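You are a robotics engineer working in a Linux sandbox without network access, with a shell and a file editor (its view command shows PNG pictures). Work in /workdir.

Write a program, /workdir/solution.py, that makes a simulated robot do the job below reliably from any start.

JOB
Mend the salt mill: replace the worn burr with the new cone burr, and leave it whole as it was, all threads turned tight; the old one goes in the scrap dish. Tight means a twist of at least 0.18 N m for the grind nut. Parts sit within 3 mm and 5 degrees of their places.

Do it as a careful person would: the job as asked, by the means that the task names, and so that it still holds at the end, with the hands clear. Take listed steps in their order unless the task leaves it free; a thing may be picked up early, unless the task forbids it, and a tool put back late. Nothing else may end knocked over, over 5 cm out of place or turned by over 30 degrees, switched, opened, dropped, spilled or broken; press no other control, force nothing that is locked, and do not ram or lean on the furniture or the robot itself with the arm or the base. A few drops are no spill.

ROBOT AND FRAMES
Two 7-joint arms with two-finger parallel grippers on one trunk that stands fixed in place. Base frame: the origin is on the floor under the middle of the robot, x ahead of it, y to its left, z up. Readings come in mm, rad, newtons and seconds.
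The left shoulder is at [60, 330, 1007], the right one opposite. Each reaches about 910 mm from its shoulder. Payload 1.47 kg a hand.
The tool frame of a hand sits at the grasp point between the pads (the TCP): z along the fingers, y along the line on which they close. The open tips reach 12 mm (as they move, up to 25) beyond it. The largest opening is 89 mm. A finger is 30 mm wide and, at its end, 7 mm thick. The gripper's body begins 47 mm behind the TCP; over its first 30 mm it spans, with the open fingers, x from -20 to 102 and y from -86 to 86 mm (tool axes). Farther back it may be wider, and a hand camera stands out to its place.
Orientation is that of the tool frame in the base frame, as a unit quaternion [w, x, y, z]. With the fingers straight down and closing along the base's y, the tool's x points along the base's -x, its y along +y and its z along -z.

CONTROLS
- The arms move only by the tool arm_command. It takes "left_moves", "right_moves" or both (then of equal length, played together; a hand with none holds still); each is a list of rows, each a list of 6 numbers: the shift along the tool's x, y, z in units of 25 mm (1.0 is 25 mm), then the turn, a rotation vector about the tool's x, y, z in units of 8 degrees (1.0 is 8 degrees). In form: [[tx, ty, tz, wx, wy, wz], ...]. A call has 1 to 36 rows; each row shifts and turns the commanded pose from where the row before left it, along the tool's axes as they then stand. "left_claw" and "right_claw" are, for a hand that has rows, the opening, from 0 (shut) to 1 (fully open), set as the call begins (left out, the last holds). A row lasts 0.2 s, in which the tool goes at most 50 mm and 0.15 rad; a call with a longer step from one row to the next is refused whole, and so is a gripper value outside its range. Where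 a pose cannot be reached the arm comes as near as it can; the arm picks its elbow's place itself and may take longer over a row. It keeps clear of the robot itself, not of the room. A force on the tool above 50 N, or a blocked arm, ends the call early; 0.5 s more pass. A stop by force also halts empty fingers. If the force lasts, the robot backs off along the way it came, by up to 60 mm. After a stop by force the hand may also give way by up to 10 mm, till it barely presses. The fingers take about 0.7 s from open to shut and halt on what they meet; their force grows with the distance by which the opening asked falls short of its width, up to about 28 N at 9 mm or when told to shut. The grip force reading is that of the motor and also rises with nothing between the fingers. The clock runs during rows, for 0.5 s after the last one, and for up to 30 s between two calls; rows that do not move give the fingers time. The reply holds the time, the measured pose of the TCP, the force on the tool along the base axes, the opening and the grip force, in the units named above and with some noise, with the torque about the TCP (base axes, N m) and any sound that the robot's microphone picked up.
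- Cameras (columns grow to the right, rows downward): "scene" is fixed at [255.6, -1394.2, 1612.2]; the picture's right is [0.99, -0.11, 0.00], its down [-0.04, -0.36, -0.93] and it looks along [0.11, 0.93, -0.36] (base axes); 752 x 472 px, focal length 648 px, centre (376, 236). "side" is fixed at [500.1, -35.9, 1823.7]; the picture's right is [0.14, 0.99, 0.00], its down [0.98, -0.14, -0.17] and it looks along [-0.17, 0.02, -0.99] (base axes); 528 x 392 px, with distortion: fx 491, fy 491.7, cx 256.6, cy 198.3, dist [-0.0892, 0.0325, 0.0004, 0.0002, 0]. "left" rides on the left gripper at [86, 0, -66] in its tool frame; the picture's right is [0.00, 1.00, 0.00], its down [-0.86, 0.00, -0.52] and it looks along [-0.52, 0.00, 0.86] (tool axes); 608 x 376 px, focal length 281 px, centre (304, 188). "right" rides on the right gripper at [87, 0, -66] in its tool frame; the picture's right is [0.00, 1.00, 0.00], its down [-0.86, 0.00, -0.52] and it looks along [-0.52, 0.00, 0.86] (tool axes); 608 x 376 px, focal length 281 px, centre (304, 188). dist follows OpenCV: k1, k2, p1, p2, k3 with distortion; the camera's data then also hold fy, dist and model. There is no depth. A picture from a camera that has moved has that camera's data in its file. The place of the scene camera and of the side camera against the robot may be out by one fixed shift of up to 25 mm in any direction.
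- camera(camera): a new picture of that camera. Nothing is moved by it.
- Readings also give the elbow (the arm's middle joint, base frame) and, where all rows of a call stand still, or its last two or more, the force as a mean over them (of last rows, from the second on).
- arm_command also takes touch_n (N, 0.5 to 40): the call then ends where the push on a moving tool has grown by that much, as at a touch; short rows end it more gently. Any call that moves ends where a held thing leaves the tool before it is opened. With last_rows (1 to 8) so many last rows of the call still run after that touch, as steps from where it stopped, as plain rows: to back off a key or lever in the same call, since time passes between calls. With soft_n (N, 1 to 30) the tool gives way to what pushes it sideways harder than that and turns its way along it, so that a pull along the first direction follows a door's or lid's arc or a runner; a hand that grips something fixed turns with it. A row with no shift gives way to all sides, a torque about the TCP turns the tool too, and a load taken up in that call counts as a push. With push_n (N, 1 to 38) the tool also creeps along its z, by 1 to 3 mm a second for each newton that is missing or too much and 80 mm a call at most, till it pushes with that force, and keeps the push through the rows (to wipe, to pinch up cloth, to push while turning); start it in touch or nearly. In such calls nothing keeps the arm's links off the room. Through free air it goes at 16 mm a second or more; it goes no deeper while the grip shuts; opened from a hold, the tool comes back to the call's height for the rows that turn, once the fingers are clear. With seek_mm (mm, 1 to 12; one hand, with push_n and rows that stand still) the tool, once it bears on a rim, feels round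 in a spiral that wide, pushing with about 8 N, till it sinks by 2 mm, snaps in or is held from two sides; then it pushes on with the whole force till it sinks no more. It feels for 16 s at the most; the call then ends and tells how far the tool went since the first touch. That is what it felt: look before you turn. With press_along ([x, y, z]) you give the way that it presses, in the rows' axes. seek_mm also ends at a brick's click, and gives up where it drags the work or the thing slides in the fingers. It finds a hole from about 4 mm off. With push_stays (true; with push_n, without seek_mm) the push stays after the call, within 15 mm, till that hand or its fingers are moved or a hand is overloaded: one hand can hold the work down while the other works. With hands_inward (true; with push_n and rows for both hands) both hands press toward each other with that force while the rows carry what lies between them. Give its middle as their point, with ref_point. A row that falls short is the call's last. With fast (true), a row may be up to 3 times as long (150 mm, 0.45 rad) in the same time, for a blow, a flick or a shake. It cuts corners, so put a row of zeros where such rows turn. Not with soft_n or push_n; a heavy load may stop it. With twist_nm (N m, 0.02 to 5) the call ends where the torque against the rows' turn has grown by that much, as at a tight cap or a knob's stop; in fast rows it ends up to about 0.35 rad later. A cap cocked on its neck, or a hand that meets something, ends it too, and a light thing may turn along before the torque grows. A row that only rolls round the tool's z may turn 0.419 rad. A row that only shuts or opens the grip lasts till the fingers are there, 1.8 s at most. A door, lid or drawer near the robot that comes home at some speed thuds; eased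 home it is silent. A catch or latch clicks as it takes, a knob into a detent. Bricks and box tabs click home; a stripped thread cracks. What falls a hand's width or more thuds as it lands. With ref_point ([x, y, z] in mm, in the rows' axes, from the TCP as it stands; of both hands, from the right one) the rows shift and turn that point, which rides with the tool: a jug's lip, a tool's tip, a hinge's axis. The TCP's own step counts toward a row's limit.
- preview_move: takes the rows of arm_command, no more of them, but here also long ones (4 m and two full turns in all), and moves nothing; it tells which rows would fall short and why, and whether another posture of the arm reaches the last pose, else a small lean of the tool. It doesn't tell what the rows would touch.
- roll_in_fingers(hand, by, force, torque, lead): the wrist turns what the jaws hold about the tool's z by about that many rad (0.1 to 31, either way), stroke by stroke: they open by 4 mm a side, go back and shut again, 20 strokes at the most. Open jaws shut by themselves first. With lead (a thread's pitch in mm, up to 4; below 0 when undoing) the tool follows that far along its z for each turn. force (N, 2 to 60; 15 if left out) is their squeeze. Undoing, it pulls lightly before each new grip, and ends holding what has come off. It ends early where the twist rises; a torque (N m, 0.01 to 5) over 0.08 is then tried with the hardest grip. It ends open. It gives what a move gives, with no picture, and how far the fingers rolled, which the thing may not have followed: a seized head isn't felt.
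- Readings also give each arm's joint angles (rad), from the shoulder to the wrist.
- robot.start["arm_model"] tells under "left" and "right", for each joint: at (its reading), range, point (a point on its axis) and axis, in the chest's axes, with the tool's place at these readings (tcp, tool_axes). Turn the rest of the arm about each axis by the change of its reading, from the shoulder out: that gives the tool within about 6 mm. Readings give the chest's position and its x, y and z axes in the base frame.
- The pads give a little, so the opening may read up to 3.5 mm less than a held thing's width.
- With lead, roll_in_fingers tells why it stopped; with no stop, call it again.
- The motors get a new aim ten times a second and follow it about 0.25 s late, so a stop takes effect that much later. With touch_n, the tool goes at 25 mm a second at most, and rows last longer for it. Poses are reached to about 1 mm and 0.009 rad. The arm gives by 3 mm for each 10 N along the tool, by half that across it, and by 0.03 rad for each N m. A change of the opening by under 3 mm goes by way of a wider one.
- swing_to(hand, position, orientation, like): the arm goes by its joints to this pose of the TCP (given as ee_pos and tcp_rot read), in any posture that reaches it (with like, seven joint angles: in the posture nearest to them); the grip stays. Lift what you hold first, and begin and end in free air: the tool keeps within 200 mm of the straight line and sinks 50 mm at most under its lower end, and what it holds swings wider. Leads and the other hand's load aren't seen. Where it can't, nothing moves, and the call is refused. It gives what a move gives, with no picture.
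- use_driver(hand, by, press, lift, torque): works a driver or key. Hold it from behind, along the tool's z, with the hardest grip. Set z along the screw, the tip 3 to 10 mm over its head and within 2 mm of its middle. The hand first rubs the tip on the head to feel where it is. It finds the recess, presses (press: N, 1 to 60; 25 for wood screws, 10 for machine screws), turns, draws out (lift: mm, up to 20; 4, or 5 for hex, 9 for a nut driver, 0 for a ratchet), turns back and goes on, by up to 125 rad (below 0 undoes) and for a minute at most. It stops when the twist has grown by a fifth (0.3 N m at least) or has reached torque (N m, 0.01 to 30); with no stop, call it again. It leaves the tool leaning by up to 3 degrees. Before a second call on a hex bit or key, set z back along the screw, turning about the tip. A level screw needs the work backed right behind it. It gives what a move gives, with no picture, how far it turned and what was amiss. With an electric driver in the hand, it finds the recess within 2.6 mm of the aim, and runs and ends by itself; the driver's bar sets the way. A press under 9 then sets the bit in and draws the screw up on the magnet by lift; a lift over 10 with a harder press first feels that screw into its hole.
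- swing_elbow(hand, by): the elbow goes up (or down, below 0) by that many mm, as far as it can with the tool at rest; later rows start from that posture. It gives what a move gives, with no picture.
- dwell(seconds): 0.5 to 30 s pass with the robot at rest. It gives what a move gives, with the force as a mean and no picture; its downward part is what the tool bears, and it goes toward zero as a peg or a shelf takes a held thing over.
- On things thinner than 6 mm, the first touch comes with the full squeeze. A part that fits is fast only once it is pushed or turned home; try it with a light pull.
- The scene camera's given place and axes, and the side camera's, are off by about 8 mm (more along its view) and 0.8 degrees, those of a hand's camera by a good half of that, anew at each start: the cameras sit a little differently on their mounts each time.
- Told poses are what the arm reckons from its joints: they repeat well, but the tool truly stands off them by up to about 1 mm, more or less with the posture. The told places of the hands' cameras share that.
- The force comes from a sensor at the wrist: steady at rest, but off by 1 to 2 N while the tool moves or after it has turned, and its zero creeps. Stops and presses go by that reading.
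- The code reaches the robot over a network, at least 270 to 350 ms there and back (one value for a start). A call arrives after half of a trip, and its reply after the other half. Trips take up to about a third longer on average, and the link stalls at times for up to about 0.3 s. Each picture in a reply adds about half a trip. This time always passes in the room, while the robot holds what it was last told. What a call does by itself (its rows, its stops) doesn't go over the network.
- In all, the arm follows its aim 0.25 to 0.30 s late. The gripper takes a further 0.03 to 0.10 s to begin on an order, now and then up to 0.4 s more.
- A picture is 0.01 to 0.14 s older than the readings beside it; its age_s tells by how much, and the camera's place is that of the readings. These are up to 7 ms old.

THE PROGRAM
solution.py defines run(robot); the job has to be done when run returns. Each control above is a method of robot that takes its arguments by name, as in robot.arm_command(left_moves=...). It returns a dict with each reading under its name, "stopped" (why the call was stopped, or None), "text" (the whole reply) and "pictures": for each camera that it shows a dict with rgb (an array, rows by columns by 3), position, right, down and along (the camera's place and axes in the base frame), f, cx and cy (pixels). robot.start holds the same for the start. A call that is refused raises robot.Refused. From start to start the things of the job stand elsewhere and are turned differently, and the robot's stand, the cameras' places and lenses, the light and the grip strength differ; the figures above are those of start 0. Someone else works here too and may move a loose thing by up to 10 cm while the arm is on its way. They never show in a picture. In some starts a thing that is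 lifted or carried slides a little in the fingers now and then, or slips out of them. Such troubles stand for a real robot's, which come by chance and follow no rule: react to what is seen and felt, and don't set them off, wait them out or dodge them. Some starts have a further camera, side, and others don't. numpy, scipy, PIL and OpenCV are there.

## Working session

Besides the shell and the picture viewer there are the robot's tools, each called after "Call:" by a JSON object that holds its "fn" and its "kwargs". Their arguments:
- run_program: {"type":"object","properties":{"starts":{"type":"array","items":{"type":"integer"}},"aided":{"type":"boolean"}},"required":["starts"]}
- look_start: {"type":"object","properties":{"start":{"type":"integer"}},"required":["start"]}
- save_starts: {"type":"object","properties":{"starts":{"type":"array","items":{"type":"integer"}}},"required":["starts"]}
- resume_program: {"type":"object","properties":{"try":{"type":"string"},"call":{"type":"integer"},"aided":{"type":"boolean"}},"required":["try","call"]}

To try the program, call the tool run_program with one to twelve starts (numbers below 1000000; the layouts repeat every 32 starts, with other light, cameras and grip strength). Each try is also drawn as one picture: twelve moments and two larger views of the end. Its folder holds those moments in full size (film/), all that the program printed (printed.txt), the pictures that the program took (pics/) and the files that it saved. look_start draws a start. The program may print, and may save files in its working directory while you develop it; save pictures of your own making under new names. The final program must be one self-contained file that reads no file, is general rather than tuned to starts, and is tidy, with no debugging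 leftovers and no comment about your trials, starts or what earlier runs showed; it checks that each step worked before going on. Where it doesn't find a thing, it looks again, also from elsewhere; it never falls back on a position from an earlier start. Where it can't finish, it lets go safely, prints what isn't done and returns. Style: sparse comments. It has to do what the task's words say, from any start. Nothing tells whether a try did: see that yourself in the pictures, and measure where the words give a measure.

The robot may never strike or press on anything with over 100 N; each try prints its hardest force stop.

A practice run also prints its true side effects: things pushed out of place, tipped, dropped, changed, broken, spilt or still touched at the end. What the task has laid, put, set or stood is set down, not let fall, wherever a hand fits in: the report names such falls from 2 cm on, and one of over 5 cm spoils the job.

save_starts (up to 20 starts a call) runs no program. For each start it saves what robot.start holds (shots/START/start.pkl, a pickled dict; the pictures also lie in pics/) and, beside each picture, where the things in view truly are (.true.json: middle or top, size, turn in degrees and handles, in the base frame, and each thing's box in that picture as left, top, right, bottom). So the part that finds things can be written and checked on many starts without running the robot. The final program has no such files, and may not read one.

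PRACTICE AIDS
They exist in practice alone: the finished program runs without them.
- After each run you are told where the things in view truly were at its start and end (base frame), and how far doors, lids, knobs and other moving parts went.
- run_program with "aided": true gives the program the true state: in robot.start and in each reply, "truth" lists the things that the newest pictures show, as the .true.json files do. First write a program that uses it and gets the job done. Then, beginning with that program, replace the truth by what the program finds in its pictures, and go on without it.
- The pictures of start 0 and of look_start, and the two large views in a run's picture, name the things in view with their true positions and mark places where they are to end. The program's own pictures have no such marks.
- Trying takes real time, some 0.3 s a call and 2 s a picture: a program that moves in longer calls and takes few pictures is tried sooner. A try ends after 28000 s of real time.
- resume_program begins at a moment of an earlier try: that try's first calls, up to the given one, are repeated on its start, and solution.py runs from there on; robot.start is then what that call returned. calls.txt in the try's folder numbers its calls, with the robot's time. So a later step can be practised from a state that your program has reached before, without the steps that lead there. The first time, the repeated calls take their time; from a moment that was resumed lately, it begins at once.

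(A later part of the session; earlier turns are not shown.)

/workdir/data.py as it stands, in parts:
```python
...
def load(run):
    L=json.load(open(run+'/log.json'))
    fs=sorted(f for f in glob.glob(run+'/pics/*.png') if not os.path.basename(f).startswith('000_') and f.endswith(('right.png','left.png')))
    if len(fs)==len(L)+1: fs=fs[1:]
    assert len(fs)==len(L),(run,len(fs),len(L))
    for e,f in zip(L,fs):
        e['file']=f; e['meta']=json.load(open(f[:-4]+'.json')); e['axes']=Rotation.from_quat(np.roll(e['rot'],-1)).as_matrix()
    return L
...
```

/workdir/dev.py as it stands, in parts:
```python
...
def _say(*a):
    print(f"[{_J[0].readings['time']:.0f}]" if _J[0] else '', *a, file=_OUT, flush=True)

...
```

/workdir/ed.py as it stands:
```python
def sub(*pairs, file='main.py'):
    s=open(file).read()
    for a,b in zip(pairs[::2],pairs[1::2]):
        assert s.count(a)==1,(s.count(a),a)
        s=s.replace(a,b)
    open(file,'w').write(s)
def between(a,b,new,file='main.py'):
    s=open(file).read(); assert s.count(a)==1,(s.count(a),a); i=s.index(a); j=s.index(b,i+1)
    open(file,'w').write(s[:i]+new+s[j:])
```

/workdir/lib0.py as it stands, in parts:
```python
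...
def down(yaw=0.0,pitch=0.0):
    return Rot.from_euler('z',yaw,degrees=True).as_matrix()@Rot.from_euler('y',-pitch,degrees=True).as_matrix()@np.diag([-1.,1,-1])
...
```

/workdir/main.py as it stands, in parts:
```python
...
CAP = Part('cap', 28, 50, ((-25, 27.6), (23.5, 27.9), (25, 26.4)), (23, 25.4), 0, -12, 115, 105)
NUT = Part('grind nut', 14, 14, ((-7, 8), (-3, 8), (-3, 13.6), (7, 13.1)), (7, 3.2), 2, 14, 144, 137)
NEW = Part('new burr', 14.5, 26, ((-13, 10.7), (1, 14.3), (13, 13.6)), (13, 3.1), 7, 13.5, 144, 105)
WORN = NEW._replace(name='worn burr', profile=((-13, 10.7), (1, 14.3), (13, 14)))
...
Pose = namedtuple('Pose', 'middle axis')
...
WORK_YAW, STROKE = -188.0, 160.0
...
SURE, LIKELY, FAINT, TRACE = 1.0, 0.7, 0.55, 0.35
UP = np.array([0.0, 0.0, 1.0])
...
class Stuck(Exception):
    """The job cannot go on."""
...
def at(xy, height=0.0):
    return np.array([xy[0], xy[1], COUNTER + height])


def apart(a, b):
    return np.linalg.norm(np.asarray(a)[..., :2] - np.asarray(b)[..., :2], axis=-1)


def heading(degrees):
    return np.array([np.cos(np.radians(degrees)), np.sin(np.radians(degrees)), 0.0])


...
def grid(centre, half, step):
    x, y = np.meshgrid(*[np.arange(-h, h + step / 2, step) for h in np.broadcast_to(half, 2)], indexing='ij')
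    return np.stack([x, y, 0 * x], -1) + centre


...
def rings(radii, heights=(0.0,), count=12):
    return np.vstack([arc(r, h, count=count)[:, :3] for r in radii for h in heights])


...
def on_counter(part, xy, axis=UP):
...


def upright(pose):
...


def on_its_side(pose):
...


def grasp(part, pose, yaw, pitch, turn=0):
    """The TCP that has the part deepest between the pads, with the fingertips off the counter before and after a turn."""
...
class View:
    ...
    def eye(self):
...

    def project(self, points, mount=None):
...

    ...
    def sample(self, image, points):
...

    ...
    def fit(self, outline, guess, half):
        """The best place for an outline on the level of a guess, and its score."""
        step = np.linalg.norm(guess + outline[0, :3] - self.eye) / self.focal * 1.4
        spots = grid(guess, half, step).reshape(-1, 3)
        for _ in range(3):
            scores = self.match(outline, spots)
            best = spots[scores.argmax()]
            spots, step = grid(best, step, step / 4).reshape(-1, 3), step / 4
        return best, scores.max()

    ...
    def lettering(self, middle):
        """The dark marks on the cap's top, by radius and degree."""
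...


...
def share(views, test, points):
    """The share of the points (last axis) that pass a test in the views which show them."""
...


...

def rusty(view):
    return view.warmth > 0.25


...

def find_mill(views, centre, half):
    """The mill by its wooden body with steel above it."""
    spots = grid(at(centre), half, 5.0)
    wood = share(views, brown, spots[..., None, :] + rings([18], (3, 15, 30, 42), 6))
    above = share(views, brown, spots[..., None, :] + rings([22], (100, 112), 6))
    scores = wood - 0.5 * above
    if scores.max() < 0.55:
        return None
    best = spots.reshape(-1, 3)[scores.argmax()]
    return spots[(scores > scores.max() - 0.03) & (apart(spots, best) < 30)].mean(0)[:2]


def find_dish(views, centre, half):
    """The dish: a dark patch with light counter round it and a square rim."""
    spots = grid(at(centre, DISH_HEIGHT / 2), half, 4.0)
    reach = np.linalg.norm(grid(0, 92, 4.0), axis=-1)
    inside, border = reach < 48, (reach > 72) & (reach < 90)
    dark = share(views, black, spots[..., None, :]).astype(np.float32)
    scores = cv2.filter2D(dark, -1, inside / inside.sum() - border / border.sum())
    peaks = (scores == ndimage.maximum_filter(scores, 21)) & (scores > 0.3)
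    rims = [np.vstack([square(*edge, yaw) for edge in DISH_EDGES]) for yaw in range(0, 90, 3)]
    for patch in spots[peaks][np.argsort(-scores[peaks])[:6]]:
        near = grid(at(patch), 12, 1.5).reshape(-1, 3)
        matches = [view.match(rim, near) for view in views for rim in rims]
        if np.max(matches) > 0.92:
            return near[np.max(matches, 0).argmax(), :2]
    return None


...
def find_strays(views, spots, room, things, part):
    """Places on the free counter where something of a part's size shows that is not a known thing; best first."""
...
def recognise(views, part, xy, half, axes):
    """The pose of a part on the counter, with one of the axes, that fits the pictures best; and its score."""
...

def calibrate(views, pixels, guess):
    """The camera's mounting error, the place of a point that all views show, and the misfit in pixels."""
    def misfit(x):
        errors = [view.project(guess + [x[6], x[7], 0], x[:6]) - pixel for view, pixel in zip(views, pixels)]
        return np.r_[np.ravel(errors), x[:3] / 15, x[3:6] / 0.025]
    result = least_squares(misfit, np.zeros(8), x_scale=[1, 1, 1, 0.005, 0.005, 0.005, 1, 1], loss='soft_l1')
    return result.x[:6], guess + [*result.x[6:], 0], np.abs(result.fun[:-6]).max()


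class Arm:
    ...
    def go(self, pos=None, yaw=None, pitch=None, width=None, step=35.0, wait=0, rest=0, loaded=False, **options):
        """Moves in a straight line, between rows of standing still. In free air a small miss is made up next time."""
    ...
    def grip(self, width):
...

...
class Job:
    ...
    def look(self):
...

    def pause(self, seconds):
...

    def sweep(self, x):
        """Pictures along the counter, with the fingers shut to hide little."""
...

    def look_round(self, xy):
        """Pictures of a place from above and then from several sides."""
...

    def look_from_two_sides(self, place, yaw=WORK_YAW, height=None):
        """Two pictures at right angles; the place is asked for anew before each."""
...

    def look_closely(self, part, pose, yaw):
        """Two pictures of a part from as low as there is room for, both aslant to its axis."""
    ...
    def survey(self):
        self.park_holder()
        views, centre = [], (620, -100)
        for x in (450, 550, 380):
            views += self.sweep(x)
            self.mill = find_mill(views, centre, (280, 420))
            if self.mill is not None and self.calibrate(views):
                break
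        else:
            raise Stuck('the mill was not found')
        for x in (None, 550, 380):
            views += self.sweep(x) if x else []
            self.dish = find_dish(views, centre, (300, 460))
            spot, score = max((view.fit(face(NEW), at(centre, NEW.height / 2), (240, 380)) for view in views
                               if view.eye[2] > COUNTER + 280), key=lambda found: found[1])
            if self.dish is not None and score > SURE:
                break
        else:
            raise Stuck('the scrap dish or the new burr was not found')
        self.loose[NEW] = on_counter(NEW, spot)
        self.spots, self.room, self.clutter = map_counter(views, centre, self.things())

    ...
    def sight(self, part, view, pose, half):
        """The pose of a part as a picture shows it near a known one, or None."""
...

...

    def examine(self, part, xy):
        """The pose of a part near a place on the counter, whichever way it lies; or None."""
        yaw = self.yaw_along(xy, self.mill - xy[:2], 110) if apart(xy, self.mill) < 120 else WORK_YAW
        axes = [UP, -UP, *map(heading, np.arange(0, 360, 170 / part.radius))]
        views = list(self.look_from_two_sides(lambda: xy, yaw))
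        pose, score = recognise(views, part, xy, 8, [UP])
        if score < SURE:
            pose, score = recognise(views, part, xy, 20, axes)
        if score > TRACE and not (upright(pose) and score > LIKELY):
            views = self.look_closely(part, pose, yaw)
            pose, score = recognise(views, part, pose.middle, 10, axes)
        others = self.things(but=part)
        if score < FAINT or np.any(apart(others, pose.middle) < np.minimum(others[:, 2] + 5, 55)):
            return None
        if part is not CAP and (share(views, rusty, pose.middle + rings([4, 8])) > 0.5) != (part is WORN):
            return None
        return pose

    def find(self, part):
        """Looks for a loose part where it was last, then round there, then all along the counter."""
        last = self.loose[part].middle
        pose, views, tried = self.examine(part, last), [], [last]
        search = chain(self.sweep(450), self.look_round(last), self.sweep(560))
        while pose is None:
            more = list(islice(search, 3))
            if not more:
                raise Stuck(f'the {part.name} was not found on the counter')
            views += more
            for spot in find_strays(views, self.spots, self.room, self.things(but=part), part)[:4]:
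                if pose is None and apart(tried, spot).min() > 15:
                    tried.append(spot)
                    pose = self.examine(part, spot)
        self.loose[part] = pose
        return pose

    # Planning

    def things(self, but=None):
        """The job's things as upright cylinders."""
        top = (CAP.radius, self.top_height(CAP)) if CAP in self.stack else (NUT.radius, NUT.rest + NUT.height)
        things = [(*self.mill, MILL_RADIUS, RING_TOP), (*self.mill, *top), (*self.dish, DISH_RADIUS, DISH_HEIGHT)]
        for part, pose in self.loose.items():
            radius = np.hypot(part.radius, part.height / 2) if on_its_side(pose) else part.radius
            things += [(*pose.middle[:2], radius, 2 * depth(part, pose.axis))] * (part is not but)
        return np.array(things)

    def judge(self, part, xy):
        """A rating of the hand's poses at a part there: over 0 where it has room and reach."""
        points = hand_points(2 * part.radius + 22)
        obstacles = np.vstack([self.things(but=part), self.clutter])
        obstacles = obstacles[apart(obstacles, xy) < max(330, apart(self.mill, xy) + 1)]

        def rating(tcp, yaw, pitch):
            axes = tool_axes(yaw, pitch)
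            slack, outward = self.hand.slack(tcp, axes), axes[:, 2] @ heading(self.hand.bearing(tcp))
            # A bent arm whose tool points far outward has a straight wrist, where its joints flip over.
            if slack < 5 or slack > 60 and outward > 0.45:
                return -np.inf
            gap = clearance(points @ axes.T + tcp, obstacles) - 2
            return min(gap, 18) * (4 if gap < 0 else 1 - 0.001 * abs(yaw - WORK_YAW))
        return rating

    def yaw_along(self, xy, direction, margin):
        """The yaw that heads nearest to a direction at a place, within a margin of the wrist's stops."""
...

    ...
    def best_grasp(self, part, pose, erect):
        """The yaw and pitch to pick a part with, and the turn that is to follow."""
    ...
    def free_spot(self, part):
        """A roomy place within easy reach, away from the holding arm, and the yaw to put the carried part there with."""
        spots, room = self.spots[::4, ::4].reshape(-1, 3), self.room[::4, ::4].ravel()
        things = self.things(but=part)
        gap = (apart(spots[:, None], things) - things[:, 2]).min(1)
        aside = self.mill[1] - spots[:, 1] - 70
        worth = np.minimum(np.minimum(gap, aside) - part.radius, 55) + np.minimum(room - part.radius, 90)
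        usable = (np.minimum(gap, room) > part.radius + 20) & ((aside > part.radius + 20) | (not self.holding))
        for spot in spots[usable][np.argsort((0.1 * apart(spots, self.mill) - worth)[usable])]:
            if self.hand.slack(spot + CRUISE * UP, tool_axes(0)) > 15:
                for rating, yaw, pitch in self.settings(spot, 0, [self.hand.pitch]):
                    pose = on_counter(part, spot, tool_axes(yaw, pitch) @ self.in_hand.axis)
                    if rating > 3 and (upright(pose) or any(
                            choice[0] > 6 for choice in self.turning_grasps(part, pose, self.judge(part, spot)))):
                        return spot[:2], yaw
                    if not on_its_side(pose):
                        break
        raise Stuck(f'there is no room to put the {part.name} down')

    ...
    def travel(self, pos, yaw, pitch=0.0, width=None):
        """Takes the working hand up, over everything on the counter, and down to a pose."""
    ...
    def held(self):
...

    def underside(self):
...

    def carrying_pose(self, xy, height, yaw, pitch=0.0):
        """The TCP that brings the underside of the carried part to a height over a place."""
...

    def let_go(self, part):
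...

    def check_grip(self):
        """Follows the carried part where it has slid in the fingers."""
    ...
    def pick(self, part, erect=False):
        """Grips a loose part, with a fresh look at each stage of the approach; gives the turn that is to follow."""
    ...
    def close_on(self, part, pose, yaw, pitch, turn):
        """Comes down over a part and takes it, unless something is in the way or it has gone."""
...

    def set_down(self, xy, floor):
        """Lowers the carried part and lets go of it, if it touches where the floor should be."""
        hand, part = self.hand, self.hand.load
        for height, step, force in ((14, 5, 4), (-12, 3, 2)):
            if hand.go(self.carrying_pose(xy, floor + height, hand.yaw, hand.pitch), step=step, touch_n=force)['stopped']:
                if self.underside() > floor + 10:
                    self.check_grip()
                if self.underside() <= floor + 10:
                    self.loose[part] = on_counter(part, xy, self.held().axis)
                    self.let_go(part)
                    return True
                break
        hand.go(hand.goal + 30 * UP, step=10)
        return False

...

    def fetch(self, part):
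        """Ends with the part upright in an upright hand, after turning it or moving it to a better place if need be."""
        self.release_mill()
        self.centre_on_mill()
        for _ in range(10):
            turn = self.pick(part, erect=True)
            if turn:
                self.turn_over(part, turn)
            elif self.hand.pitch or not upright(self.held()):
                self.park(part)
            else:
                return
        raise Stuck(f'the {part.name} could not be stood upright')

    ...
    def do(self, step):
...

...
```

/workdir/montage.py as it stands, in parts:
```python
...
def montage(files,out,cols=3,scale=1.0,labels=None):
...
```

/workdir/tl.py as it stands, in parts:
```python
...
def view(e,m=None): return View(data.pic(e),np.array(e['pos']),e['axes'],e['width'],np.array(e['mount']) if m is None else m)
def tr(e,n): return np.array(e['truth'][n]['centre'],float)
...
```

```bash
cd /workdir && cat > t23.py <<'E'
from tl import *
import glob
seen=set()
for run in sorted(glob.glob('runs/02[34]_*')+glob.glob('runs/034_*'))[::-1]:
    if run[8:] in seen: continue
    seen.add(run[8:])
    L=data.load(run); V=[view(e) for e in L[:3]]; c=tr(L[8],'salt mill')
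    spots = grid(at((620,-100)), (280,420), 5.0); P=spots[..., None, :]
    body=P + rings([18], (3, 15, 30, 42), 6)
    wood = share(V, brown, body); above = share(V, brown, P + rings([22], (100, 112), 6))
    around=share(V, lambda v:v.light>0.6, P + rings([48]))
    warm=share(V, lambda v:v.warmth, body)
    steel=share(V, lambda v:(v.light>0.3)&(v.warmth<0.15), P + rings([18], (70,100, 130), 6))
    m=apart(spots,c)<25; far=apart(spots,c)>60
    o=[]
    for sc in (wood-.5*above+.5*around, wood+.5*steel+.5*around, wood+.5*steel+.5*around+warm):
        o+=[sc[m].max(),sc[m].max()-sc[far].max()]
    i=np.where(m,sc,-9).argmax(); k=np.where(far,sc,-9).argmax()
    print(run[5:],np.array(o),'warm',np.array([warm.flat[i],warm.flat[k],steel.flat[i],steel.flat[k]]),spots.reshape(-1,3)[i][:2]-c[:2])
E
python t23.py
```

```text
034_start9 [1.05 0.33 1.5  0.46 1.75 0.56] warm [0.26 0.16 0.91 0.63] [-2.  2.]
034_start6 [1.15 0.02 1.59 0.12 1.86 0.19] warm [0.27 0.19 0.88 0.72] [4. 2.]
034_start28 [1.37 0.81 1.82 0.82 2.16 1.08] warm [0.34 0.12 0.89 1.  ] [ 1. -9.]
034_start27 [1.36 0.62 1.81 0.65 2.12 0.79] warm [0.31 0.18 0.93 0.82] [ 6. -3.]
034_start25 [1.12 0.6  1.59 0.59 1.82 0.71] warm [0.22 0.11 0.98 1.  ] [-6.  2.]
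034_start23 [1.34 0.49 1.71 0.48 2.09 0.71] warm [0.38 0.15 0.74 0.78] [-2.  4.]
034_start20 [1.03 0.24 1.5  0.44 1.71 0.48] warm [0.21 0.17 0.95 0.79] [-7. 11.]
034_start19 [1.35 0.85 1.78 0.78 2.08 1.04] warm [0.31 0.05 0.92 1.  ] [-1. -4.]
034_start18 [1.21 0.4  1.64 0.48 1.92 0.6 ] warm [0.29 0.16 0.9  0.81] [-9. -2.]
034_start17 [1.42 0.76 1.87 0.81 2.25 1.1 ] warm [0.39 0.1  0.94 0.83] [-9.  2.]
034_start16 [1.35 0.8  1.83 0.81 2.16 1.06] warm [0.33 0.09 0.96 1.  ] [4. 4.]
034_start14 [1.38 0.73 1.81 0.66 2.13 0.85] warm [0.32 0.13 0.89 1.  ] [-7.  1.]
024_start26 [1.33 0.76 1.76 0.71 2.06 0.92] warm [0.32 0.09 0.82 1.  ] [-8.  5.]
024_start24 [1.4  0.72 1.79 0.61 2.2  0.85] warm [0.41 0.17 0.78 1.  ] [-9. -2.]
024_start22 [1.35 0.83 1.8  0.8  2.11 1.08] warm [0.32 0.04 0.9  0.99] [ 1. -7.]
024_start21 [1.12 0.52 1.58 0.48 1.83 0.59] warm [0.25 0.14 0.94 1.  ] [1. 6.]
024_start15 [1.29 0.42 1.72 0.43 2.01 0.56] warm [0.29 0.16 0.91 0.83] [-2. -3.]
```

```bash
cd /workdir && python - <<'E'
from ed import *
between("def find_mill(views, centre, half):","def find_dish(",'''def find_mill(views, centre, half, misses=()):
    """The mill by its wooden body, with steel above it and light counter round it; earlier misses count less."""
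    spots = grid(at(centre), half, 5.0)
    signs = ((1.0, brown, rings([18], (3, 15, 30, 42), 6)), (0.5, steely, rings([18], (70, 100, 130), 6)),
             (0.5, lambda view: view.light > 0.6, rings([48])))
    scores = sum(weight * share(views, test, spots[..., None, :] + points) for weight, test, points in signs)
    if scores.max() < 1.2:
        return None
    scores -= 0.4 * sum(apart(spots, miss) < 50 for miss in misses)
    best = spots.reshape(-1, 3)[scores.argmax()]
    return spots[(scores > scores.max() - 0.03) & (apart(spots, best) < 30)].mean(0)[:2]


''')
sub('''def rusty(view):''','''def steely(view):
    return (view.warmth < 0.15) & (view.light > 0.3)


def rusty(view):''',
'''        views, centre = [], (620, -100)
        for x in (450, 550, 380):
            views += self.sweep(x)
            self.mill = find_mill(views, centre, (280, 420))
            if self.mill is not None and self.calibrate(views):
                break
''','''        views, misses, centre = [], [], (620, -100)
        for x in (450, 550, 380, 500):
            views += self.sweep(x)
            self.mill = find_mill(views, centre, (280, 420), misses)
            if self.mill is not None:
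                if self.calibrate(views):
                    break
                misses.append(self.mill)
''')
between("    def examine(self, part, xy):","    # Planning",'''    def examine(self, part, xy):
        """The pose of a part near a place on the counter, whichever way it lies; or None."""
        yaw = self.yaw_along(xy, self.mill - xy[:2], 110) if apart(xy, self.mill) < 120 else WORK_YAW
        axes, known = [UP, -UP, *map(heading, np.arange(0, 360, 170 / part.radius))], self.loose[part]
        if on_its_side(known) and apart(xy, known.middle) < 15:
            axes = [axis for axis in axes if axis @ known.axis > -0.5]
        views = list(self.look_from_two_sides(lambda: xy, yaw))
        pose, score = recognise(views, part, xy, 8, [UP])
        if score < SURE:
            pose, score = recognise(views, part, xy, 20, axes)
        others = self.things(but=[part])
        crowded = np.any(apart(others, pose.middle) < np.minimum(others[:, 2] + 5, 55))
        if score < (LIKELY if crowded else TRACE):
            return None
        if score < SURE or not upright(pose):
            views = self.look_closely(part, pose, yaw)
            pose, score = recognise(views, part, pose.middle, 10, axes)
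        if part is CAP:
            pose = closed_end_first(views, pose)
        elif (share(views, rusty, pose.middle + rings([4, 8])) > 0.5) != (part is WORN):
            return None
        return pose if score > FAINT else None

    def find(self, part):
        """Looks for a loose part where it was last, then round there, then all along the counter."""
        last = self.loose[part].middle
        pose, views, tried = self.examine(part, last), [], [last]
        search = chain(self.sweep(450), self.look_round(last), self.sweep(560))
        while pose is None:
            more = list(islice(search, 3))
            if not more:
                raise Stuck(f'the {part.name} was not found on the counter')
            views += more
            gone = [other for other, known in self.loose.items()
                    if other is part or not any(self.sight(other, view, known, 6) for view in views)]
            strays = find_strays(views, self.spots, self.room, self.things(but=gone), part)
            for spot in islice((spot for spot in strays if apart(tried, spot).min() > 15), 4):
                tried.append(spot)
                pose = self.examine(part, spot)
                if pose:
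                    break
        self.loose[part] = pose
        return pose

''')
sub("def things(self, but=None):","def things(self, but=()):",
"* (part is not but)","* (part not in but)",
"np.vstack([self.things(but=part), self.clutter])","np.vstack([self.things(but=[part]), self.clutter])",
"        things = self.things(but=part)\n","        things = self.things(but=[part])\n",
'''def calibrate(views, pixels, guess):''','''def closed_end_first(views, pose):
    """The pose of the cap with its axis put right where it lies on its side: the open end is the dark one."""
    evidence = 0
    for view in views * on_its_side(pose):
        facing = (view.eye - pose.middle) @ pose.axis
        end = pose.middle + np.sign(facing) * CAP.height / 2 * pose.axis + np.arange(-10, 11, 2)[:, None] * UP
        evidence += np.sign(facing) * (abs(facing) > 0.8 * CAP.height) * (np.median(view.sample(view.light, end)) - 0.45)
    return Pose(pose.middle, -pose.axis) if evidence < -0.1 else pose


def calibrate(views, pixels, guess):''')
between("    def set_down(self, xy, floor):","    def fetch(self, part):",'''    def set_down(self, xy, floor, leeway=10):
        """Lowers the carried part and lets go of it, if it touches within the leeway of where the floor should be."""
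        hand, part = self.hand, self.hand.load
        for height, step, force in ((14, 5, 4), (-12, 3, 2)):
            pos = self.carrying_pose(xy, floor + height, hand.yaw, hand.pitch)
            if hand.go(pos, step=step, touch_n=force)['stopped']:
                if self.underside() > floor + leeway:
                    self.check_grip()
                if self.underside() <= floor + leeway:
                    self.loose[part] = on_counter(part, xy, self.held().axis)
                    self.let_go(part)
                    return True
                break
        hand.go(hand.goal + 30 * UP, step=10)
        return False

    def park(self, part):
        """Puts the carried part down. An early touch at a second place means that it hangs lower than was thought."""
        hand = self.hand
        for leeway in (10, 32, 32, 32):
            xy, yaw = self.free_spot(part)
            self.travel(self.carrying_pose(xy, 56, yaw, hand.pitch), yaw, hand.pitch)
            if self.set_down(xy, 0, leeway):
                return
            self.room = np.minimum(self.room, apart(self.spots, xy) - 20)
        raise Stuck(f'the {part.name} could not be set down')

    def turn_over(self, part, turn):
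        """Turns the gripped part just over the counter, about the line on which the fingers close."""
        hand, xy = self.hand, self.held().middle
        hand.go(hand.goal + 20 * UP, step=10)
        hand.go(self.carrying_pose(xy, 20, hand.yaw, hand.pitch + turn), pitch=hand.pitch + turn)
        if not self.set_down(xy, 0, 32):
            self.park(part)

''')
E
cat > t24.py <<'E'
from tl import *
L=data.load('runs/034_start14')
E=[e for e in L if 'look_closely' in e['tag']]
for a,b in zip(E[::2],E[1::2]):
    t=b['truth']['mill cap']
    if t['tilt']!=90: continue
    V=[view(a),view(b)]; c=np.array(t['centre'],float)
    p,s=recognise(V,CAP,c,5,[heading(t['yaw']+90),heading(t['yaw']-90)]); q=closed_end_first(V,p)
    o=[]
    for v in V:
        f=(v.eye-p.middle)@p.axis; end=p.middle+np.sign(f)*25*p.axis+np.arange(-10,11,2)[:,None]*UP; o+=[f,np.median(v.sample(v.light,end))]
    print(round(a['time']),t['yaw'],p.axis,q.axis,np.array(o))
E
python t24.py; sed -n '/RECOVER/q;p' runs/034_start14/dev.txt | cut -c1-150 | tail -22
```

```text
[0] STEP survey call 0
[44] calib True [0.9 5.4 1.8] [-0.5  0.5  0.4] [0.5 1.4]
[44] survey dish [-1.5  3.5] burr [1.9 2.2] clutter 118
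[44] STEP remove_cap call 25
[62]   elbow [0.133, 0.175, 0.026, 1.326, -0.003, 1.646, 0.302]
[67]   mill [1.  1.8] tilt 0
[89]   mill [0.9 1.8] tilt 0
[89] held 55.6 -8 [1.5, 0.0, 0.9]
[96] heard pop
[100] SLID mill cap [-0.6  0.7 13. ] [ -1.8  -1.7 191.4] tilt 0 tcp [630.2, -400.5, 1122.4]
[100] heard thud
[103] MOVED mill cap [629.0, -399.0, 931.0] [622.0, -358.0, 918.0] tilt 90
[122]     recognise 263 0.16 cap [ 612.7 -380.   917.9] [ 0.7 -0.7  0. ] err [ -9.3 -22. ] (90, -171.0)
[122]   examine [ 630.2 -400.5] cap None true [ 622. -358.  918.] (90, -171.0)
[151]     recognise 262 0.9 cap [ 622.5 -356.5  917.9] [-0.1  1.   0. ] err [0.5 1.5] (90, -171.0)
[168]     recognise 173 0.82 cap [ 623.5 -357.   917.9] [-0.1  1.   0. ] err [1.5 1. ] (90, -171.0)
[168]   examine [ 620. -340.] cap [ 623.5 -357.   917.9] [-0.1  1.   0. ] err [1.5 1. ] (90, -171.0)Traceback (most recent call last):
  File "/workdir/t24.py", line 8, in <module>
    p,s=recognise(V,CAP,c,5,[heading(t['yaw']+90),heading(t['yaw']-90)]); q=closed_end_first(V,p)
                                                                            ~~~~~~~~~~~~~~~~^^^^^
  File "/workdir/main.py", line 371, in closed_end_first
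    for view in views * on_its_side(pose):
                ~~~~~~^~~~~~~~~~~~~~~~~~~
TypeError: can't multiply sequence by non-int of type 'numpy.bool'
```

```bash
cd /workdir && python - <<'E'
from ed import *
between("def closed_end_first(views, pose):","def calibrate(views",'''def closed_end_first(views, pose):
    """The pose of the cap on its side, with the axis put right: the open end is the dark one."""
    evidence = 0
    for view in views:
        facing = (view.eye - pose.middle) @ pose.axis
        if abs(facing) > 0.8 * CAP.height:
            end = pose.middle + np.sign(facing) * CAP.height / 2 * pose.axis + np.arange(-10, 11, 2)[:, None] * UP
            evidence += np.sign(facing) * (np.median(view.sample(view.light, end)) - 0.45)
    return Pose(pose.middle, -pose.axis) if evidence < -0.1 else pose


''')
sub("""        if part is CAP:
            pose = closed_end_first(views, pose)
        elif (share""","""        if part is CAP and on_its_side(pose):
            pose = closed_end_first(views, pose)
        if part is not CAP and (share""")
E
python t24.py
```

```text
161 -171.0 [-0.16  0.99  0.  ] [ 0.16 -0.99 -0.  ] [-54.12   0.7  -59.07   0.33]
784 -171.0 [-0.16  0.99  0.  ] [ 0.16 -0.99 -0.  ] [-54.36   0.68 -58.4    0.34]
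842 -37.0 [-0.6 -0.8  0. ] [-0.6 -0.8  0. ] [ 54.78   0.65 -59.23   0.22]
946 -37.0 [-0.6 -0.8  0. ] [-0.6 -0.8  0. ] [ 55.64   0.63 -58.94   0.3 ]
1051 -37.0 [-0.6 -0.8  0. ] [-0.6 -0.8  0. ] [ 55.67   0.65 -57.67   0.26]
1160 -37.0 [-0.6 -0.8  0. ] [-0.6 -0.8  0. ] [ 55.52   0.65 -59.01   0.26]
1263 -37.0 [-0.6 -0.8  0. ] [-0.6 -0.8  0. ] [ 55.05   0.64 -59.13   0.24]
```

```bash
cd /workdir && cat > t25.py <<'E'
from tl import *
ims=[];lab=[]
for run,t0,t1 in (('034_start14',140,172),('034_start14',835,870),('033_start26',436,480)):
  for e in data.load('runs/'+run):
    t=e['truth'].get('mill cap')
    if t0<e['time']<t1 and t['tilt']==90 and not e['held'] and apart(e['pos'],t['centre'])<40:
        v=view(e); c=np.array(t['centre'],float); im=cv2.imread(e['file']); p=v.project(c); size=int(100*v.focal/np.linalg.norm(v.eye-c))
        ims.append(cv2.resize(cv2.getRectSubPix(im,(size,size),tuple(map(float,p))),(200,200),interpolation=cv2.INTER_CUBIC)); lab.append(f"{e['time']:.0f} h{v.eye[2]-890:.0f}")
montage(ims[:18],'v/a.png',6,1,lab)
E
python t25.py
```

```text
(no output)
```

View /workdir/v/a.png

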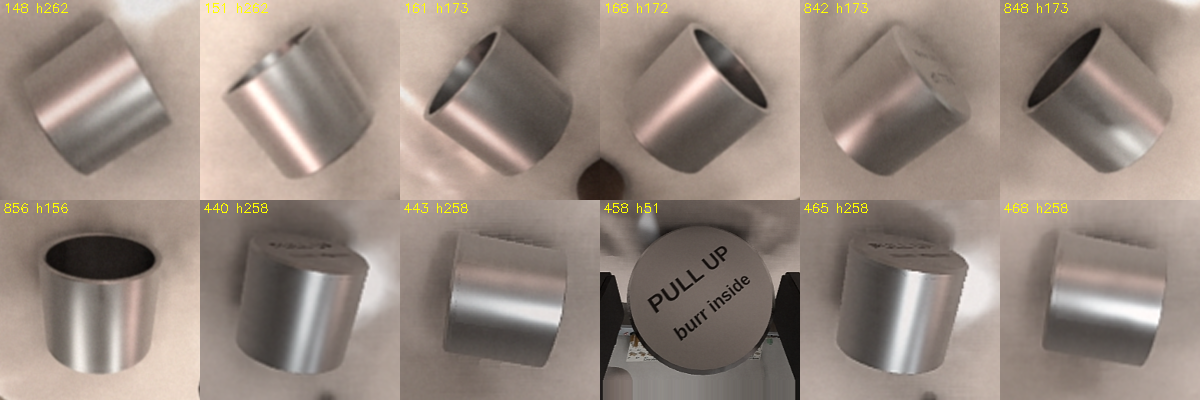

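```bash
cd /workdir && python - <<'E'
from ed import *
between("def closed_end_first(views, pose):","def calibrate(views",'''def closed_end_first(views, pose):
    """The pose of the cap on its side, with the axis put right: the open end is the dark one."""
    disc, evidence = rings([12, 17, 21]) @ np.array([np.cross(pose.axis, UP), UP, pose.axis]), 0
    for view in views:
        facing = (view.eye - pose.middle) @ pose.axis
        if abs(facing) > 0.8 * CAP.height:
            end = view.sample(view.light, pose.middle + np.sign(facing) * CAP.height / 2 * pose.axis + disc)
            evidence += np.sign(facing) * (np.percentile(end, 30) - 0.42)
    return Pose(pose.middle, -pose.axis) if evidence < -0.1 else pose


''')
E
cat > t24.py <<'E'
from tl import *
for run,tag in (('034_start14','look_closely'),('033_start26','examine')):
  L=data.load('runs/'+run)
  E=[e for e in L if tag in e['tag']]
  for a,b in zip(E[::2],E[1::2]):
    t=b['truth']['mill cap']
    if t['tilt']!=90 or apart(b['pos'],t['centre'])>30: continue
    V=[view(a),view(b)]; c=np.array(t['centre'],float)
    p,s=recognise(V,CAP,c,5,[heading(t['yaw']+90),heading(t['yaw']-90)]); q=closed_end_first(V,p)
    o=[]; disc=rings([12, 17, 21]) @ np.array([np.cross(p.axis, UP), UP, p.axis])
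    for v in V:
        f=(v.eye-p.middle)@p.axis; o+=[f,np.percentile(v.sample(v.light,p.middle+np.sign(f)*25*p.axis+disc),30)]
    print(round(a['time']),t['yaw'],p.axis,q.axis,np.array(o))
E
python t24.py
```

```text
161 -171.0 [-0.16  0.99  0.  ] [-0.16  0.99  0.  ] [-54.12   0.36 -59.07   0.23]
784 -171.0 [-0.16  0.99  0.  ] [-0.16  0.99  0.  ] [-54.36   0.37 -58.4    0.25]
842 -37.0 [-0.6 -0.8  0. ] [-0.6 -0.8  0. ] [ 54.78   0.62 -59.23   0.17]
946 -37.0 [-0.6 -0.8  0. ] [-0.6 -0.8  0. ] [ 55.64   0.63 -58.94   0.17]
1051 -37.0 [-0.6 -0.8  0. ] [-0.6 -0.8  0. ] [ 55.67   0.62 -57.67   0.18]
1160 -37.0 [-0.6 -0.8  0. ] [-0.6 -0.8  0. ] [ 55.52   0.64 -59.01   0.18]
1263 -37.0 [-0.6 -0.8  0. ] [-0.6 -0.8  0. ] [ 55.05   0.63 -59.13   0.18]
440 -64.0 [-0.9  -0.44  0.  ] [-0.9  -0.44  0.  ] [-81.55   0.51 -18.58   0.55]
465 -64.0 [-0.9  -0.44  0.  ] [-0.9  -0.44  0.  ] [-79.58   0.51 -17.9    0.52]
508 -64.0 [-0.9  -0.44  0.  ] [-0.9  -0.44  0.  ] [-78.38   0.5  -16.18   0.56]
```

```bash
cd /workdir && python - <<'E'
from ed import *
sub("(np.percentile(end, 30) - 0.42)","(np.percentile(end, 30) - 0.44)","if evidence < -0.1 else","if evidence < 0 else",
"""        if on_its_side(known) and apart(xy, known.middle) < 15:
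""","""        sense_known = on_its_side(known) and apart(xy, known.middle) < 15
        if sense_known:
""","if part is CAP and on_its_side(pose):\n            pose = closed","if part is CAP and on_its_side(pose) and not sense_known:\n            pose = closed")
E
cat > b2.py <<'E'
j.look()
p=j.find(CAP); j.travel(at(p.middle,82),WORK_YAW,width=78); v=j.look(); j.lettering=v.lettering(j.sight(CAP,v,p,5).middle)
def spoil(part):
    pose=j.find(part)
    yaw,pitch,turn=j.best_grasp(part,Pose(pose.middle,-pose.axis),True)
    assert turn
    j.travel(grasp(part,pose,yaw,pitch,turn)+55*UP,yaw,pitch,2*part.radius+22)
    if j.close_on(part,pose,yaw,pitch,turn):
        del j.loose[part]; j.turn_over(part,turn)
def erect(part):
    j.loose[part]=on_counter(part,j.loose[part].middle+[6,-5,0])
    for _ in range(6):
        turn=j.pick(part,True)
        if turn: j.turn_over(part,turn)
        elif upright(j.held()): j.set_down(j.held().middle,0); return
        else: j.park(part)
def scatter(part,yaw):
    j.pick(part); xy=j.held().middle; h.go(h.goal+25*UP); h.go(j.carrying_pose(xy,25,h.yaw+yaw,h.pitch),h.yaw+yaw); j.set_down(xy,0)
for part,n,yaw in ((NUT,1,70),(NEW,1,-80),(NUT,2,0),(NEW,2,0),(CAP,1,-50)):
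    _say('======',part.name)
    try:
        for _ in range(n): j.do(lambda:spoil(part))
        if yaw: scatter(part,yaw if -300<h.yaw+yaw<-70 else -yaw)
        j.do(lambda:erect(part))
    except (Stuck,Dropped,AssertionError) as e: _say('FAIL',repr(e)); h.load=None; h.grip(80)
E
python mk.py b2.py 024_start26:147
```

```text
(no output)
```

Call:
{"fn": "resume_program", "kwargs": {"try": "024_start26", "call": 147, "aided": true}}

```text
start 26: the program crashed; ended at 321 s after 9 calls; force stops 0; side effects: none; picture: runs/035_start26/film.png
truly, at the start (base frame, mm): salt mill middle [543.0, -205.0, 962.0], turned -40.0 degrees; cone burr middle [421.0, -144.0, 903.0], turned 79.0 degrees; mill cap middle [543.0, -205.0, 1020.0], turned -40.0 degrees; scrap top [471.0, 29.0, 894.0], turned -115.0 degrees; scrap dish middle [471.0, 29.0, 900.0], turned -115.0 degrees; kettle lid middle [811.0, -35.0, 1105.0], turned to -0.0 degrees (shut 0.0, open 82.0); teaspoon middle [620.0, -50.0, 897.0], turned -90.0 degrees; kettle switch middle [713.0, -87.0, 928.0], turned to 0.0 degrees (shut 0.0, open 14.0); kettle middle [810.0, -63.0, 1004.0], turned -90.0 degrees; kettle base middle [810.0, -32.0, 901.0], turned -90.0 degrees
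truly, at the end (base frame, mm): salt mill middle [543.0, -204.0, 962.0], turned -39.0 degrees; cone burr middle [421.0, -144.0, 903.0], turned 79.0 degrees; grind nut middle [451.0, -440.0, 897.0], turned -42.0 degrees; mill cap middle [441.0, -318.0, 915.0], turned -40.0 degrees; worn burr middle [470.0, 28.0, 907.0], turned -41.0 degrees; scrap top [471.0, 29.0, 894.0], turned -115.0 degrees; kitchen scale tare button middle [654.0, -345.0, 909.0], slid to -0.0 (shut 0.0, open 2.0); cereal bowl middle [690.0, -480.0, 921.0], turned -90.0 degrees; kitchen scale middle [740.0, -290.0, 899.0], turned -90.0 degrees; cutlery drawer middle [601.0, -522.0, 750.0], slid to 0.0 (shut 0.0, open 420.0); teaspoon middle [620.0, -50.0, 897.0], turned -90.0 degrees; kettle switch middle [713.0, -87.0, 928.0], turned to 0.0 degrees (shut 0.0, open 14.0); tumbler middle [800.0, -570.0, 936.0], turned -90.0 degrees; scrap dish middle [471.0, 29.0, 900.0], turned -115.0 degrees; kettle middle [810.0, -63.0, 1004.0], turned -90.0 degrees; side plate middle [945.0, -350.0, 900.0], turned -90.0 degrees
truly, parts that move: kettle lid turns from 0 (shut) to 82 (open) degrees: -0 at the start, -0 to -0 on the way, -0 at the end; kettle switch turns from 0 (shut) to 14 (open) degrees: 0 at the start, 0 to 0 on the way, 0 at the end; kitchen scale tare button slides from 0 (shut) to 2 (open) mm: -0 at the start, -0 to -0 on the way, -0 at the end; cutlery drawer slides from 0 (shut) to 420 (open) mm: 0 at the start, 0 to 0 on the way, 0 at the end
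024_start26:147 306.5
Traceback (most recent call last):
  File "solution.py", line 1412, in run
    p=j.find(CAP); j.travel(at(p.middle,82),WORK_YAW,width=78); v=j.look(); j.lettering=v.lettering(j.sight(CAP,v,p,5).middle)
                                                                                                    ^^^^^^^^^^^^^^^^^^^^^^^^^
AttributeError: 'NoneType' object has no attribute 'middle'
```

```bash
cd /workdir && python - <<'E'
from ed import *
sub("p=j.find(CAP); j.travel(at(p.middle,82),WORK_YAW,width=78); v=j.look(); j.lettering=v.lettering(j.sight(CAP,v,p,5).middle)",
"""for _ in range(3):
    p=j.find(CAP); j.travel(at(p.middle,82),WORK_YAW,width=78); v=j.look(); p=j.sight(CAP,v,p,5)
    if p: j.lettering=v.lettering(p.middle); break
    j.pause(2)""",file='b2.py')
E
python mk.py b2.py 024_start26:147
```

```text
(no output)
```

Call:
{"fn": "resume_program", "kwargs": {"try": "024_start26", "call": 147, "aided": true}}

```text
start 26: the program ran to its end; ended at 1410 s after 573 calls; force stops 0; side effects: none; picture: runs/036_start26/film.png
truly, at the start (base frame, mm): salt mill middle [543.0, -205.0, 962.0], turned -40.0 degrees; cone burr middle [421.0, -144.0, 903.0], turned 79.0 degrees; mill cap middle [543.0, -205.0, 1020.0], turned -40.0 degrees; scrap top [471.0, 29.0, 894.0], turned -115.0 degrees; scrap dish middle [471.0, 29.0, 900.0], turned -115.0 degrees; kettle lid middle [811.0, -35.0, 1105.0], turned to -0.0 degrees (shut 0.0, open 82.0); teaspoon middle [620.0, -50.0, 897.0], turned -90.0 degrees; kettle switch middle [713.0, -87.0, 928.0], turned to 0.0 degrees (shut 0.0, open 14.0); kettle middle [810.0, -63.0, 1004.0], turned -90.0 degrees; kettle base middle [810.0, -32.0, 901.0], turned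 -90.0 degrees
truly, at the end (base frame, mm): salt mill middle [543.0, -204.0, 962.0], turned -39.0 degrees; cone burr middle [412.0, -137.0, 904.0], turned 152.0 degrees; grind nut middle [450.0, -437.0, 904.0], turned -35.0 degrees; mill cap middle [507.0, -356.0, 915.0], turned -142.0 degrees; worn burr middle [470.0, 28.0, 907.0], turned -41.0 degrees; scrap top [471.0, 29.0, 894.0], turned -115.0 degrees; kitchen scale tare button middle [654.0, -345.0, 909.0], slid to -0.0 (shut 0.0, open 2.0); cereal bowl middle [690.0, -480.0, 921.0], turned -90.0 degrees; kitchen scale middle [740.0, -290.0, 899.0], turned -90.0 degrees; cutlery drawer middle [601.0, -522.0, 750.0], slid to 0.0 (shut 0.0, open 420.0); teaspoon middle [620.0, -50.0, 897.0], turned -90.0 degrees; kettle switch middle [713.0, -87.0, 928.0], turned to 0.0 degrees (shut 0.0, open 14.0); tumbler middle [800.0, -570.0, 936.0], turned -90.0 degrees; scrap dish middle [471.0, 29.0, 900.0], turned -115.0 degrees; kettle middle [810.0, -63.0, 1004.0], turned -90.0 degrees; side plate middle [945.0, -350.0, 900.0], turned -90.0 degrees
truly, parts that move: kettle lid turns from 0 (shut) to 82 (open) degrees: -0 at the start, -0 to -0 on the way, -0 at the end; kettle switch turns from 0 (shut) to 14 (open) degrees: 0 at the start, 0 to 0 on the way, 0 at the end; kitchen scale tare button slides from 0 (shut) to 2 (open) mm: -0 at the start, -0 to -0 on the way, -0 at the end; cutlery drawer slides from 0 (shut) to 420 (open) mm: 0 at the start, 0 to 0 on the way, 0 at the end; cloth drawer slides from 0 (shut) to 420 (open) mm: 0 at the start, 0 to 0 on the way, 0 at the end; store cupboard door turns from 0 (shut) to 100 (open) degrees: 0 at the start, 0 to 0 on the way, 0 at the end
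024_start26:147 306.5
```

```bash
cd /workdir; grep -v "STEP\|let go\|  mill\|examine" runs/036*/dev.txt | cut -c1-150 | head -120
```

```text
[318] MOVED mill cap [511.0, -361.0, 915.0] [477.0, -340.0, 915.0] tilt 0
[320] MOVED mill cap [477.0, -340.0, 915.0] [441.0, -318.0, 915.0] tilt 0
[330]     recognise 258 0.08 cap [ 501.5 -348.   917.9] [0.6 0.8 0. ] err [ 60.5 -30. ] (0, -40.0)
[360]     recognise 258 1.27 cap [ 441.  -318.5  915. ] [0. 0. 1.] err [ 0.  -0.5] (0, -40.0)
[370] ====== grind nut
[378]   angles grind nut [-325.8  -60.    90. ]
[392]   NOT TAKEN 50.0 [ 461.  -433.8  918.2]
[403]   angles grind nut [-185.8    0.     0. ]
[417] picked grind nut in_hand [ 0.5  0.  21. ] [-0. -0. -1.] true [ 2.2  0.7 21. ] (1, -42.0)
[434]   angles grind nut [-185.7    0.     0. ]
[445] picked grind nut in_hand [ 0.1  0.1 21. ] [-0. -0. -1.] true [ 1.7  0.5 21. ] (1, 28.0)
[453] ====== new burr
[461]   angles new burr [-282.8  -60.    90. ]
[485] MOVED cone burr [421.0, -144.0, 907.0] [412.0, -141.0, 904.0] tilt 90
[488] TURNED new burr [ 420.  -144.4  904.3] [-0.2 -1.  -0. ] err [ 8.  -7.4] (73, 152.0) call 100
[497]     recognise 259 0.51 new burr [ 413.5 -137.4  904.3] [-1.   0.1  0. ] err [ 1.5 -0.4] (73, 152.0)
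[510]     recognise 141 0.4 new burr [ 411.5 -136.4  904.3] [-0.2 -1.   0. ] err [-0.5  0.6] (73, 152.0)
[536]     recognise 258 0.55 new burr [ 412.5 -137.5  904.3] [-1.   0.1  0. ] err [ 0.5 -0.5] (73, 152.0)
[550]     recognise 141 0.42 new burr [ 410.5 -142.   904.3] [-0.6 -0.8  0. ] err [-1.5 -5. ] (73, 152.0)
[559]     recognise 258 0.24 new burr [ 455.  -285.   904.3] [-0.4 -0.9  0. ] err [  43. -148.] (73, 152.0)
[569]     recognise 260 0.27 new burr [ 562.5 -188.5  903. ] [-0. -0. -1.] err [150.5 -51.5] (73, 152.0)
[577]     recognise 259 0.34 new burr [ 510.  -180.   904.3] [ 0.9 -0.5  0. ] err [ 98. -43.] (73, 152.0)
[599]     recognise 258 0.21 new burr [ 537. -226.  903.] [0. 0. 1.] err [125. -89.] (73, 152.0)
[607]     recognise 259 0.37 new burr [401.5  25.5 904.3] [ 0.9 -0.3  0. ] err [-10.5 162.5] (73, 152.0)
[621]     recognise 141 0.2 new burr [411.   31.5 904.3] [ 0.7 -0.7  0. ] err [ -1.  168.5] (73, 152.0)
[632]     recognise 258 0.64 new burr [ 454. -435.  903.] [0. 0. 1.] err [  42. -298.] (73, 152.0)
[669]     recognise 275 0.37 new burr [ 828.  -564.5  904.3] [ 0.9 -0.3  0. ] err [ 416.  -427.5] (73, 152.0)
[678]     recognise 280 0.37 new burr [ 828.5 -560.   904.3] [ 0.9 -0.5  0. ] err [ 416.5 -423. ] (73, 152.0)
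[686]     recognise 260 0.38 new burr [ 497.5 -205.   904.3] [ 0.9 -0.5  0. ] err [ 85.5 -68. ] (73, 152.0)
[698]     recognise 241 0.38 new burr [ 504.5 -216.5  904.3] [-0.9 -0.5  0. ] err [ 92.5 -79.5] (73, 152.0)
[698] FAIL Stuck('the new burr was not found on the counter')
[702] ====== grind nut
[709]     recognise 257 0.82 grind nut [ 450.4 -438.4  897. ] [0. 0. 1.] err [-0.6  0.6] (0, 28.0)
[722]     recognise 140 0.93 grind nut [ 450.4 -436.9  897. ] [0. 0. 1.] err [-0.6  2.1] (0, 28.0)
[722]   angles grind nut [-125.3  -60.    90. ]
[752] TURNED grind nut [ 450.4 -436.9  903.6] [0.6 0.8 0. ] err [0.4 0.1] (90, -35.0) call 237
[759]     recognise 259 0.57 grind nut [ 451.4 -435.9  897. ] [0. 0. 1.] err [1.4 1.1] (90, -35.0)
[772]     recognise 140 0.41 grind nut [ 449.9 -435.4  903.6] [0.7 0.7 0. ] err [-0.1  1.6] (90, -35.0)
[797]     recognise 258 0.43 grind nut [ 412.5 -139.5  897. ] [0. 0. 1.] err [-37.5 297.5] (90, -35.0)
[804]     recognise 259 0.47 grind nut [ 464.5 -295.5  903.6] [-0.9 -0.4  0. ] err [ 14.5 141.5] (90, -35.0)
[811]     recognise 259 0.35 grind nut [ 566.  -195.5  903.6] [1. 0. 0.] err [116.  241.5] (90, -35.0)
[819]     recognise 259 0.41 grind nut [ 517.  -180.   903.6] [-0.8  0.6  0. ] err [ 67. 257.] (90, -35.0)
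[831]     recognise 241 0.26 grind nut [ 510.  -178.   903.6] [-0.3  0.9  0. ] err [ 60. 259.] (90, -35.0)
[852]     recognise 261 0.58 grind nut [422.    4.  903.6] [0.5 0.9 0. ] err [-28. 441.] (90, -35.0)
[866]     recognise 140 0.43 grind nut [415.5  11.5 903.6] [0.9 0.4 0. ] err [-34.5 448.5] (90, -35.0)
[875]     recognise 258 0.43 grind nut [ 541.  -226.5  903.6] [0.1 1.  0. ] err [ 91.  210.5] (90, -35.0)
[883]     recognise 259 0.44 grind nut [ 421.5 -340.5  903.6] [0.7 0.7 0. ] err [-28.5  96.5] (90, -35.0)
[890]     recognise 260 0.22 grind nut [ 487.  -184.5  897. ] [0. 0. 1.] err [ 37.  252.5] (90, -35.0)
[924]     recognise 258 0.45 grind nut [ 413.5 -298.5  903.6] [ 0.7 -0.7  0. ] err [-36.5 138.5] (90, -35.0)
[939]     recognise 141 0.23 grind nut [ 405.5 -304.   903.6] [1. 0. 0.] err [-44.5 133. ] (90, -35.0)
[951]     recognise 279 0.08 grind nut [ 896.5 -479.   903.6] [-1.   0.2  0. ] err [446.5 -42. ] (90, -35.0)
[968] FAIL Stuck('the grind nut was not found on the counter')
[970] ====== new burr
[978]     recognise 258 0.51 new burr [ 413.  -137.9  904.3] [-1.   0.1  0. ] err [ 1.  -0.9] (73, 152.0)
[992]     recognise 141 0.4 new burr [ 411.  -143.4  904.3] [-0.6 -0.8  0. ] err [-1.  -6.4] (73, 152.0)
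[1017]     recognise 258 0.54 new burr [ 413.  -137.5  904.3] [-1.   0.1  0. ] err [ 1.  -0.5] (73, 152.0)
[1031]     recognise 142 0.43 new burr [ 410.5 -142.   904.3] [-0.6 -0.8  0. ] err [-1.5 -5. ] (73, 152.0)
[1040]     recognise 258 0.24 new burr [ 455.  -285.   904.3] [-0.4 -0.9  0. ] err [  43. -148.] (73, 152.0)
[1049]     recognise 259 0.27 new burr [ 562.5 -188.   903. ] [-0. -0. -1.] err [150.5 -51. ] (73, 152.0)
[1056]     recognise 259 0.41 new burr [ 544.5 -185.5  904.3] [0.5 0.9 0. ] err [132.5 -48.5] (73, 152.0)
[1077]     recognise 258 0.3 new burr [ 534.  -245.   904.3] [-0.4 -0.9  0. ] err [ 122. -108.] (73, 152.0)
[1085]     recognise 258 0.37 new burr [401.5  25.5 904.3] [ 0.9 -0.3  0. ] err [-10.5 162.5] (73, 152.0)
[1098]     recognise 142 0.2 new burr [411.   29.5 904.3] [ 0.7 -0.7  0. ] err [ -1.  166.5] (73, 152.0)
[1109]     recognise 258 0.24 new burr [ 461.5 -244.5  904.3] [ 0.9 -0.3  0. ] err [  49.5 -107.5] (73, 152.0)
[1150]     recognise 273 0.39 new burr [ 828.  -563.5  904.3] [ 0.9 -0.3  0. ] err [ 416.  -426.5] (73, 152.0)
[1159]     recognise 280 0.37 new burr [ 828.  -560.   904.3] [ 0.9 -0.5  0. ] err [ 416. -423.] (73, 152.0)
[1168]     recognise 258 0.41 new burr [ 495.  -205.   904.3] [-0.9  0.5  0. ] err [ 83. -68.] (73, 152.0)
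[1179]     recognise 241 0.37 new burr [ 500.  -213.   904.3] [ 0.6 -0.8  0. ] err [ 88. -76.] (73, 152.0)
[1179] FAIL Stuck('the new burr was not found on the counter')
[1182] ====== cap
[1188]   angles cap [-238.2  -60.    90. ]
[1214] MOVED mill cap [440.0, -317.0, 918.0] [448.0, -312.0, 918.0] tilt 90
[1215] MOVED mill cap [448.0, -312.0, 918.0] [444.0, -315.0, 918.0] tilt 90
[1217] TURNED cap [ 441.5 -317.7  917.8] [ 0.5 -0.8  0. ] err [-2.5 -2.7] (90, 32.0) call 470
[1225]     recognise 259 0.93 cap [ 443.5 -314.7  917.9] [ 0.6 -0.8  0. ] err [-0.5  0.3] (90, 32.0)
[1240]     recognise 168 0.71 cap [ 444.  -316.2  917.9] [ 0.6 -0.8  0. ] err [-0.  -1.2] (90, 32.0)
[1240]   angles cap [-236.4    0.     0. ]
[1254] picked cap in_hand [ 0.1  0.  10.4] [ 1. -0.  0.] true [-0.6  0.6 10.3] (90, 36.0)
[1261] MOVED mill cap [445.0, -315.0, 918.0] [449.0, -316.0, 918.0] tilt 90
[1272]     recognise 258 0.86 cap [ 448.4 -315.3  917.9] [0.3 1.  0. ] err [-0.6  0.7] (90, -17.0)
[1289]     recognise 168 0.7 cap [ 447.4 -316.8  917.9] [-0.3 -1.   0. ] err [-1.6 -0.8] (90, -17.0)
[1289]   angles cap [-105.    0.    0.]
[1308] picked cap in_hand [ 0.6  0.  10.4] [-1. -0.  0.] true [ 1.5 -0.1 10.3] (90, 16.0)
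[1320] MOVED mill cap [511.0, -360.0, 918.0] [510.0, -356.0, 918.0] tilt 90
[1324] parked cap cap [ 510.  -360.   918.1] [-0.9 -0.4 -0. ] err [ 0. -5.] (90, -64.0)
[1332]     recognise 259 1.09 cap [ 509.  -355.   917.9] [-0.9 -0.4  0. ] err [-1.  0.] (90, -64.0)
[1349]     recognise 169 0.86 cap [ 508.  -355.5  917.9] [-0.9 -0.4  0. ] err [-2.  -0.5] (90, -64.0)
[1349]   angles cap [-333.6   30.   -90. ]
[1369] picked cap in_hand [0.1 0.  9.8] [ 0.9 -0.  -0.5] true [-1.3 -0.6 10.5] (90, -64.0)
[1381] TURNED cap [ 508.3 -356.1  915.2] [0. 0. 1.] err [ 0.3 -0.1] (0, -142.0) call 556
[1391]   angles cap [-183.2    0.     0. ]
[1403] picked cap in_hand [ 0.5 -0.3 12.7] [ 0. -0. -1.] true [ 1.5  0.8 12.7] (0, -142.0)
```

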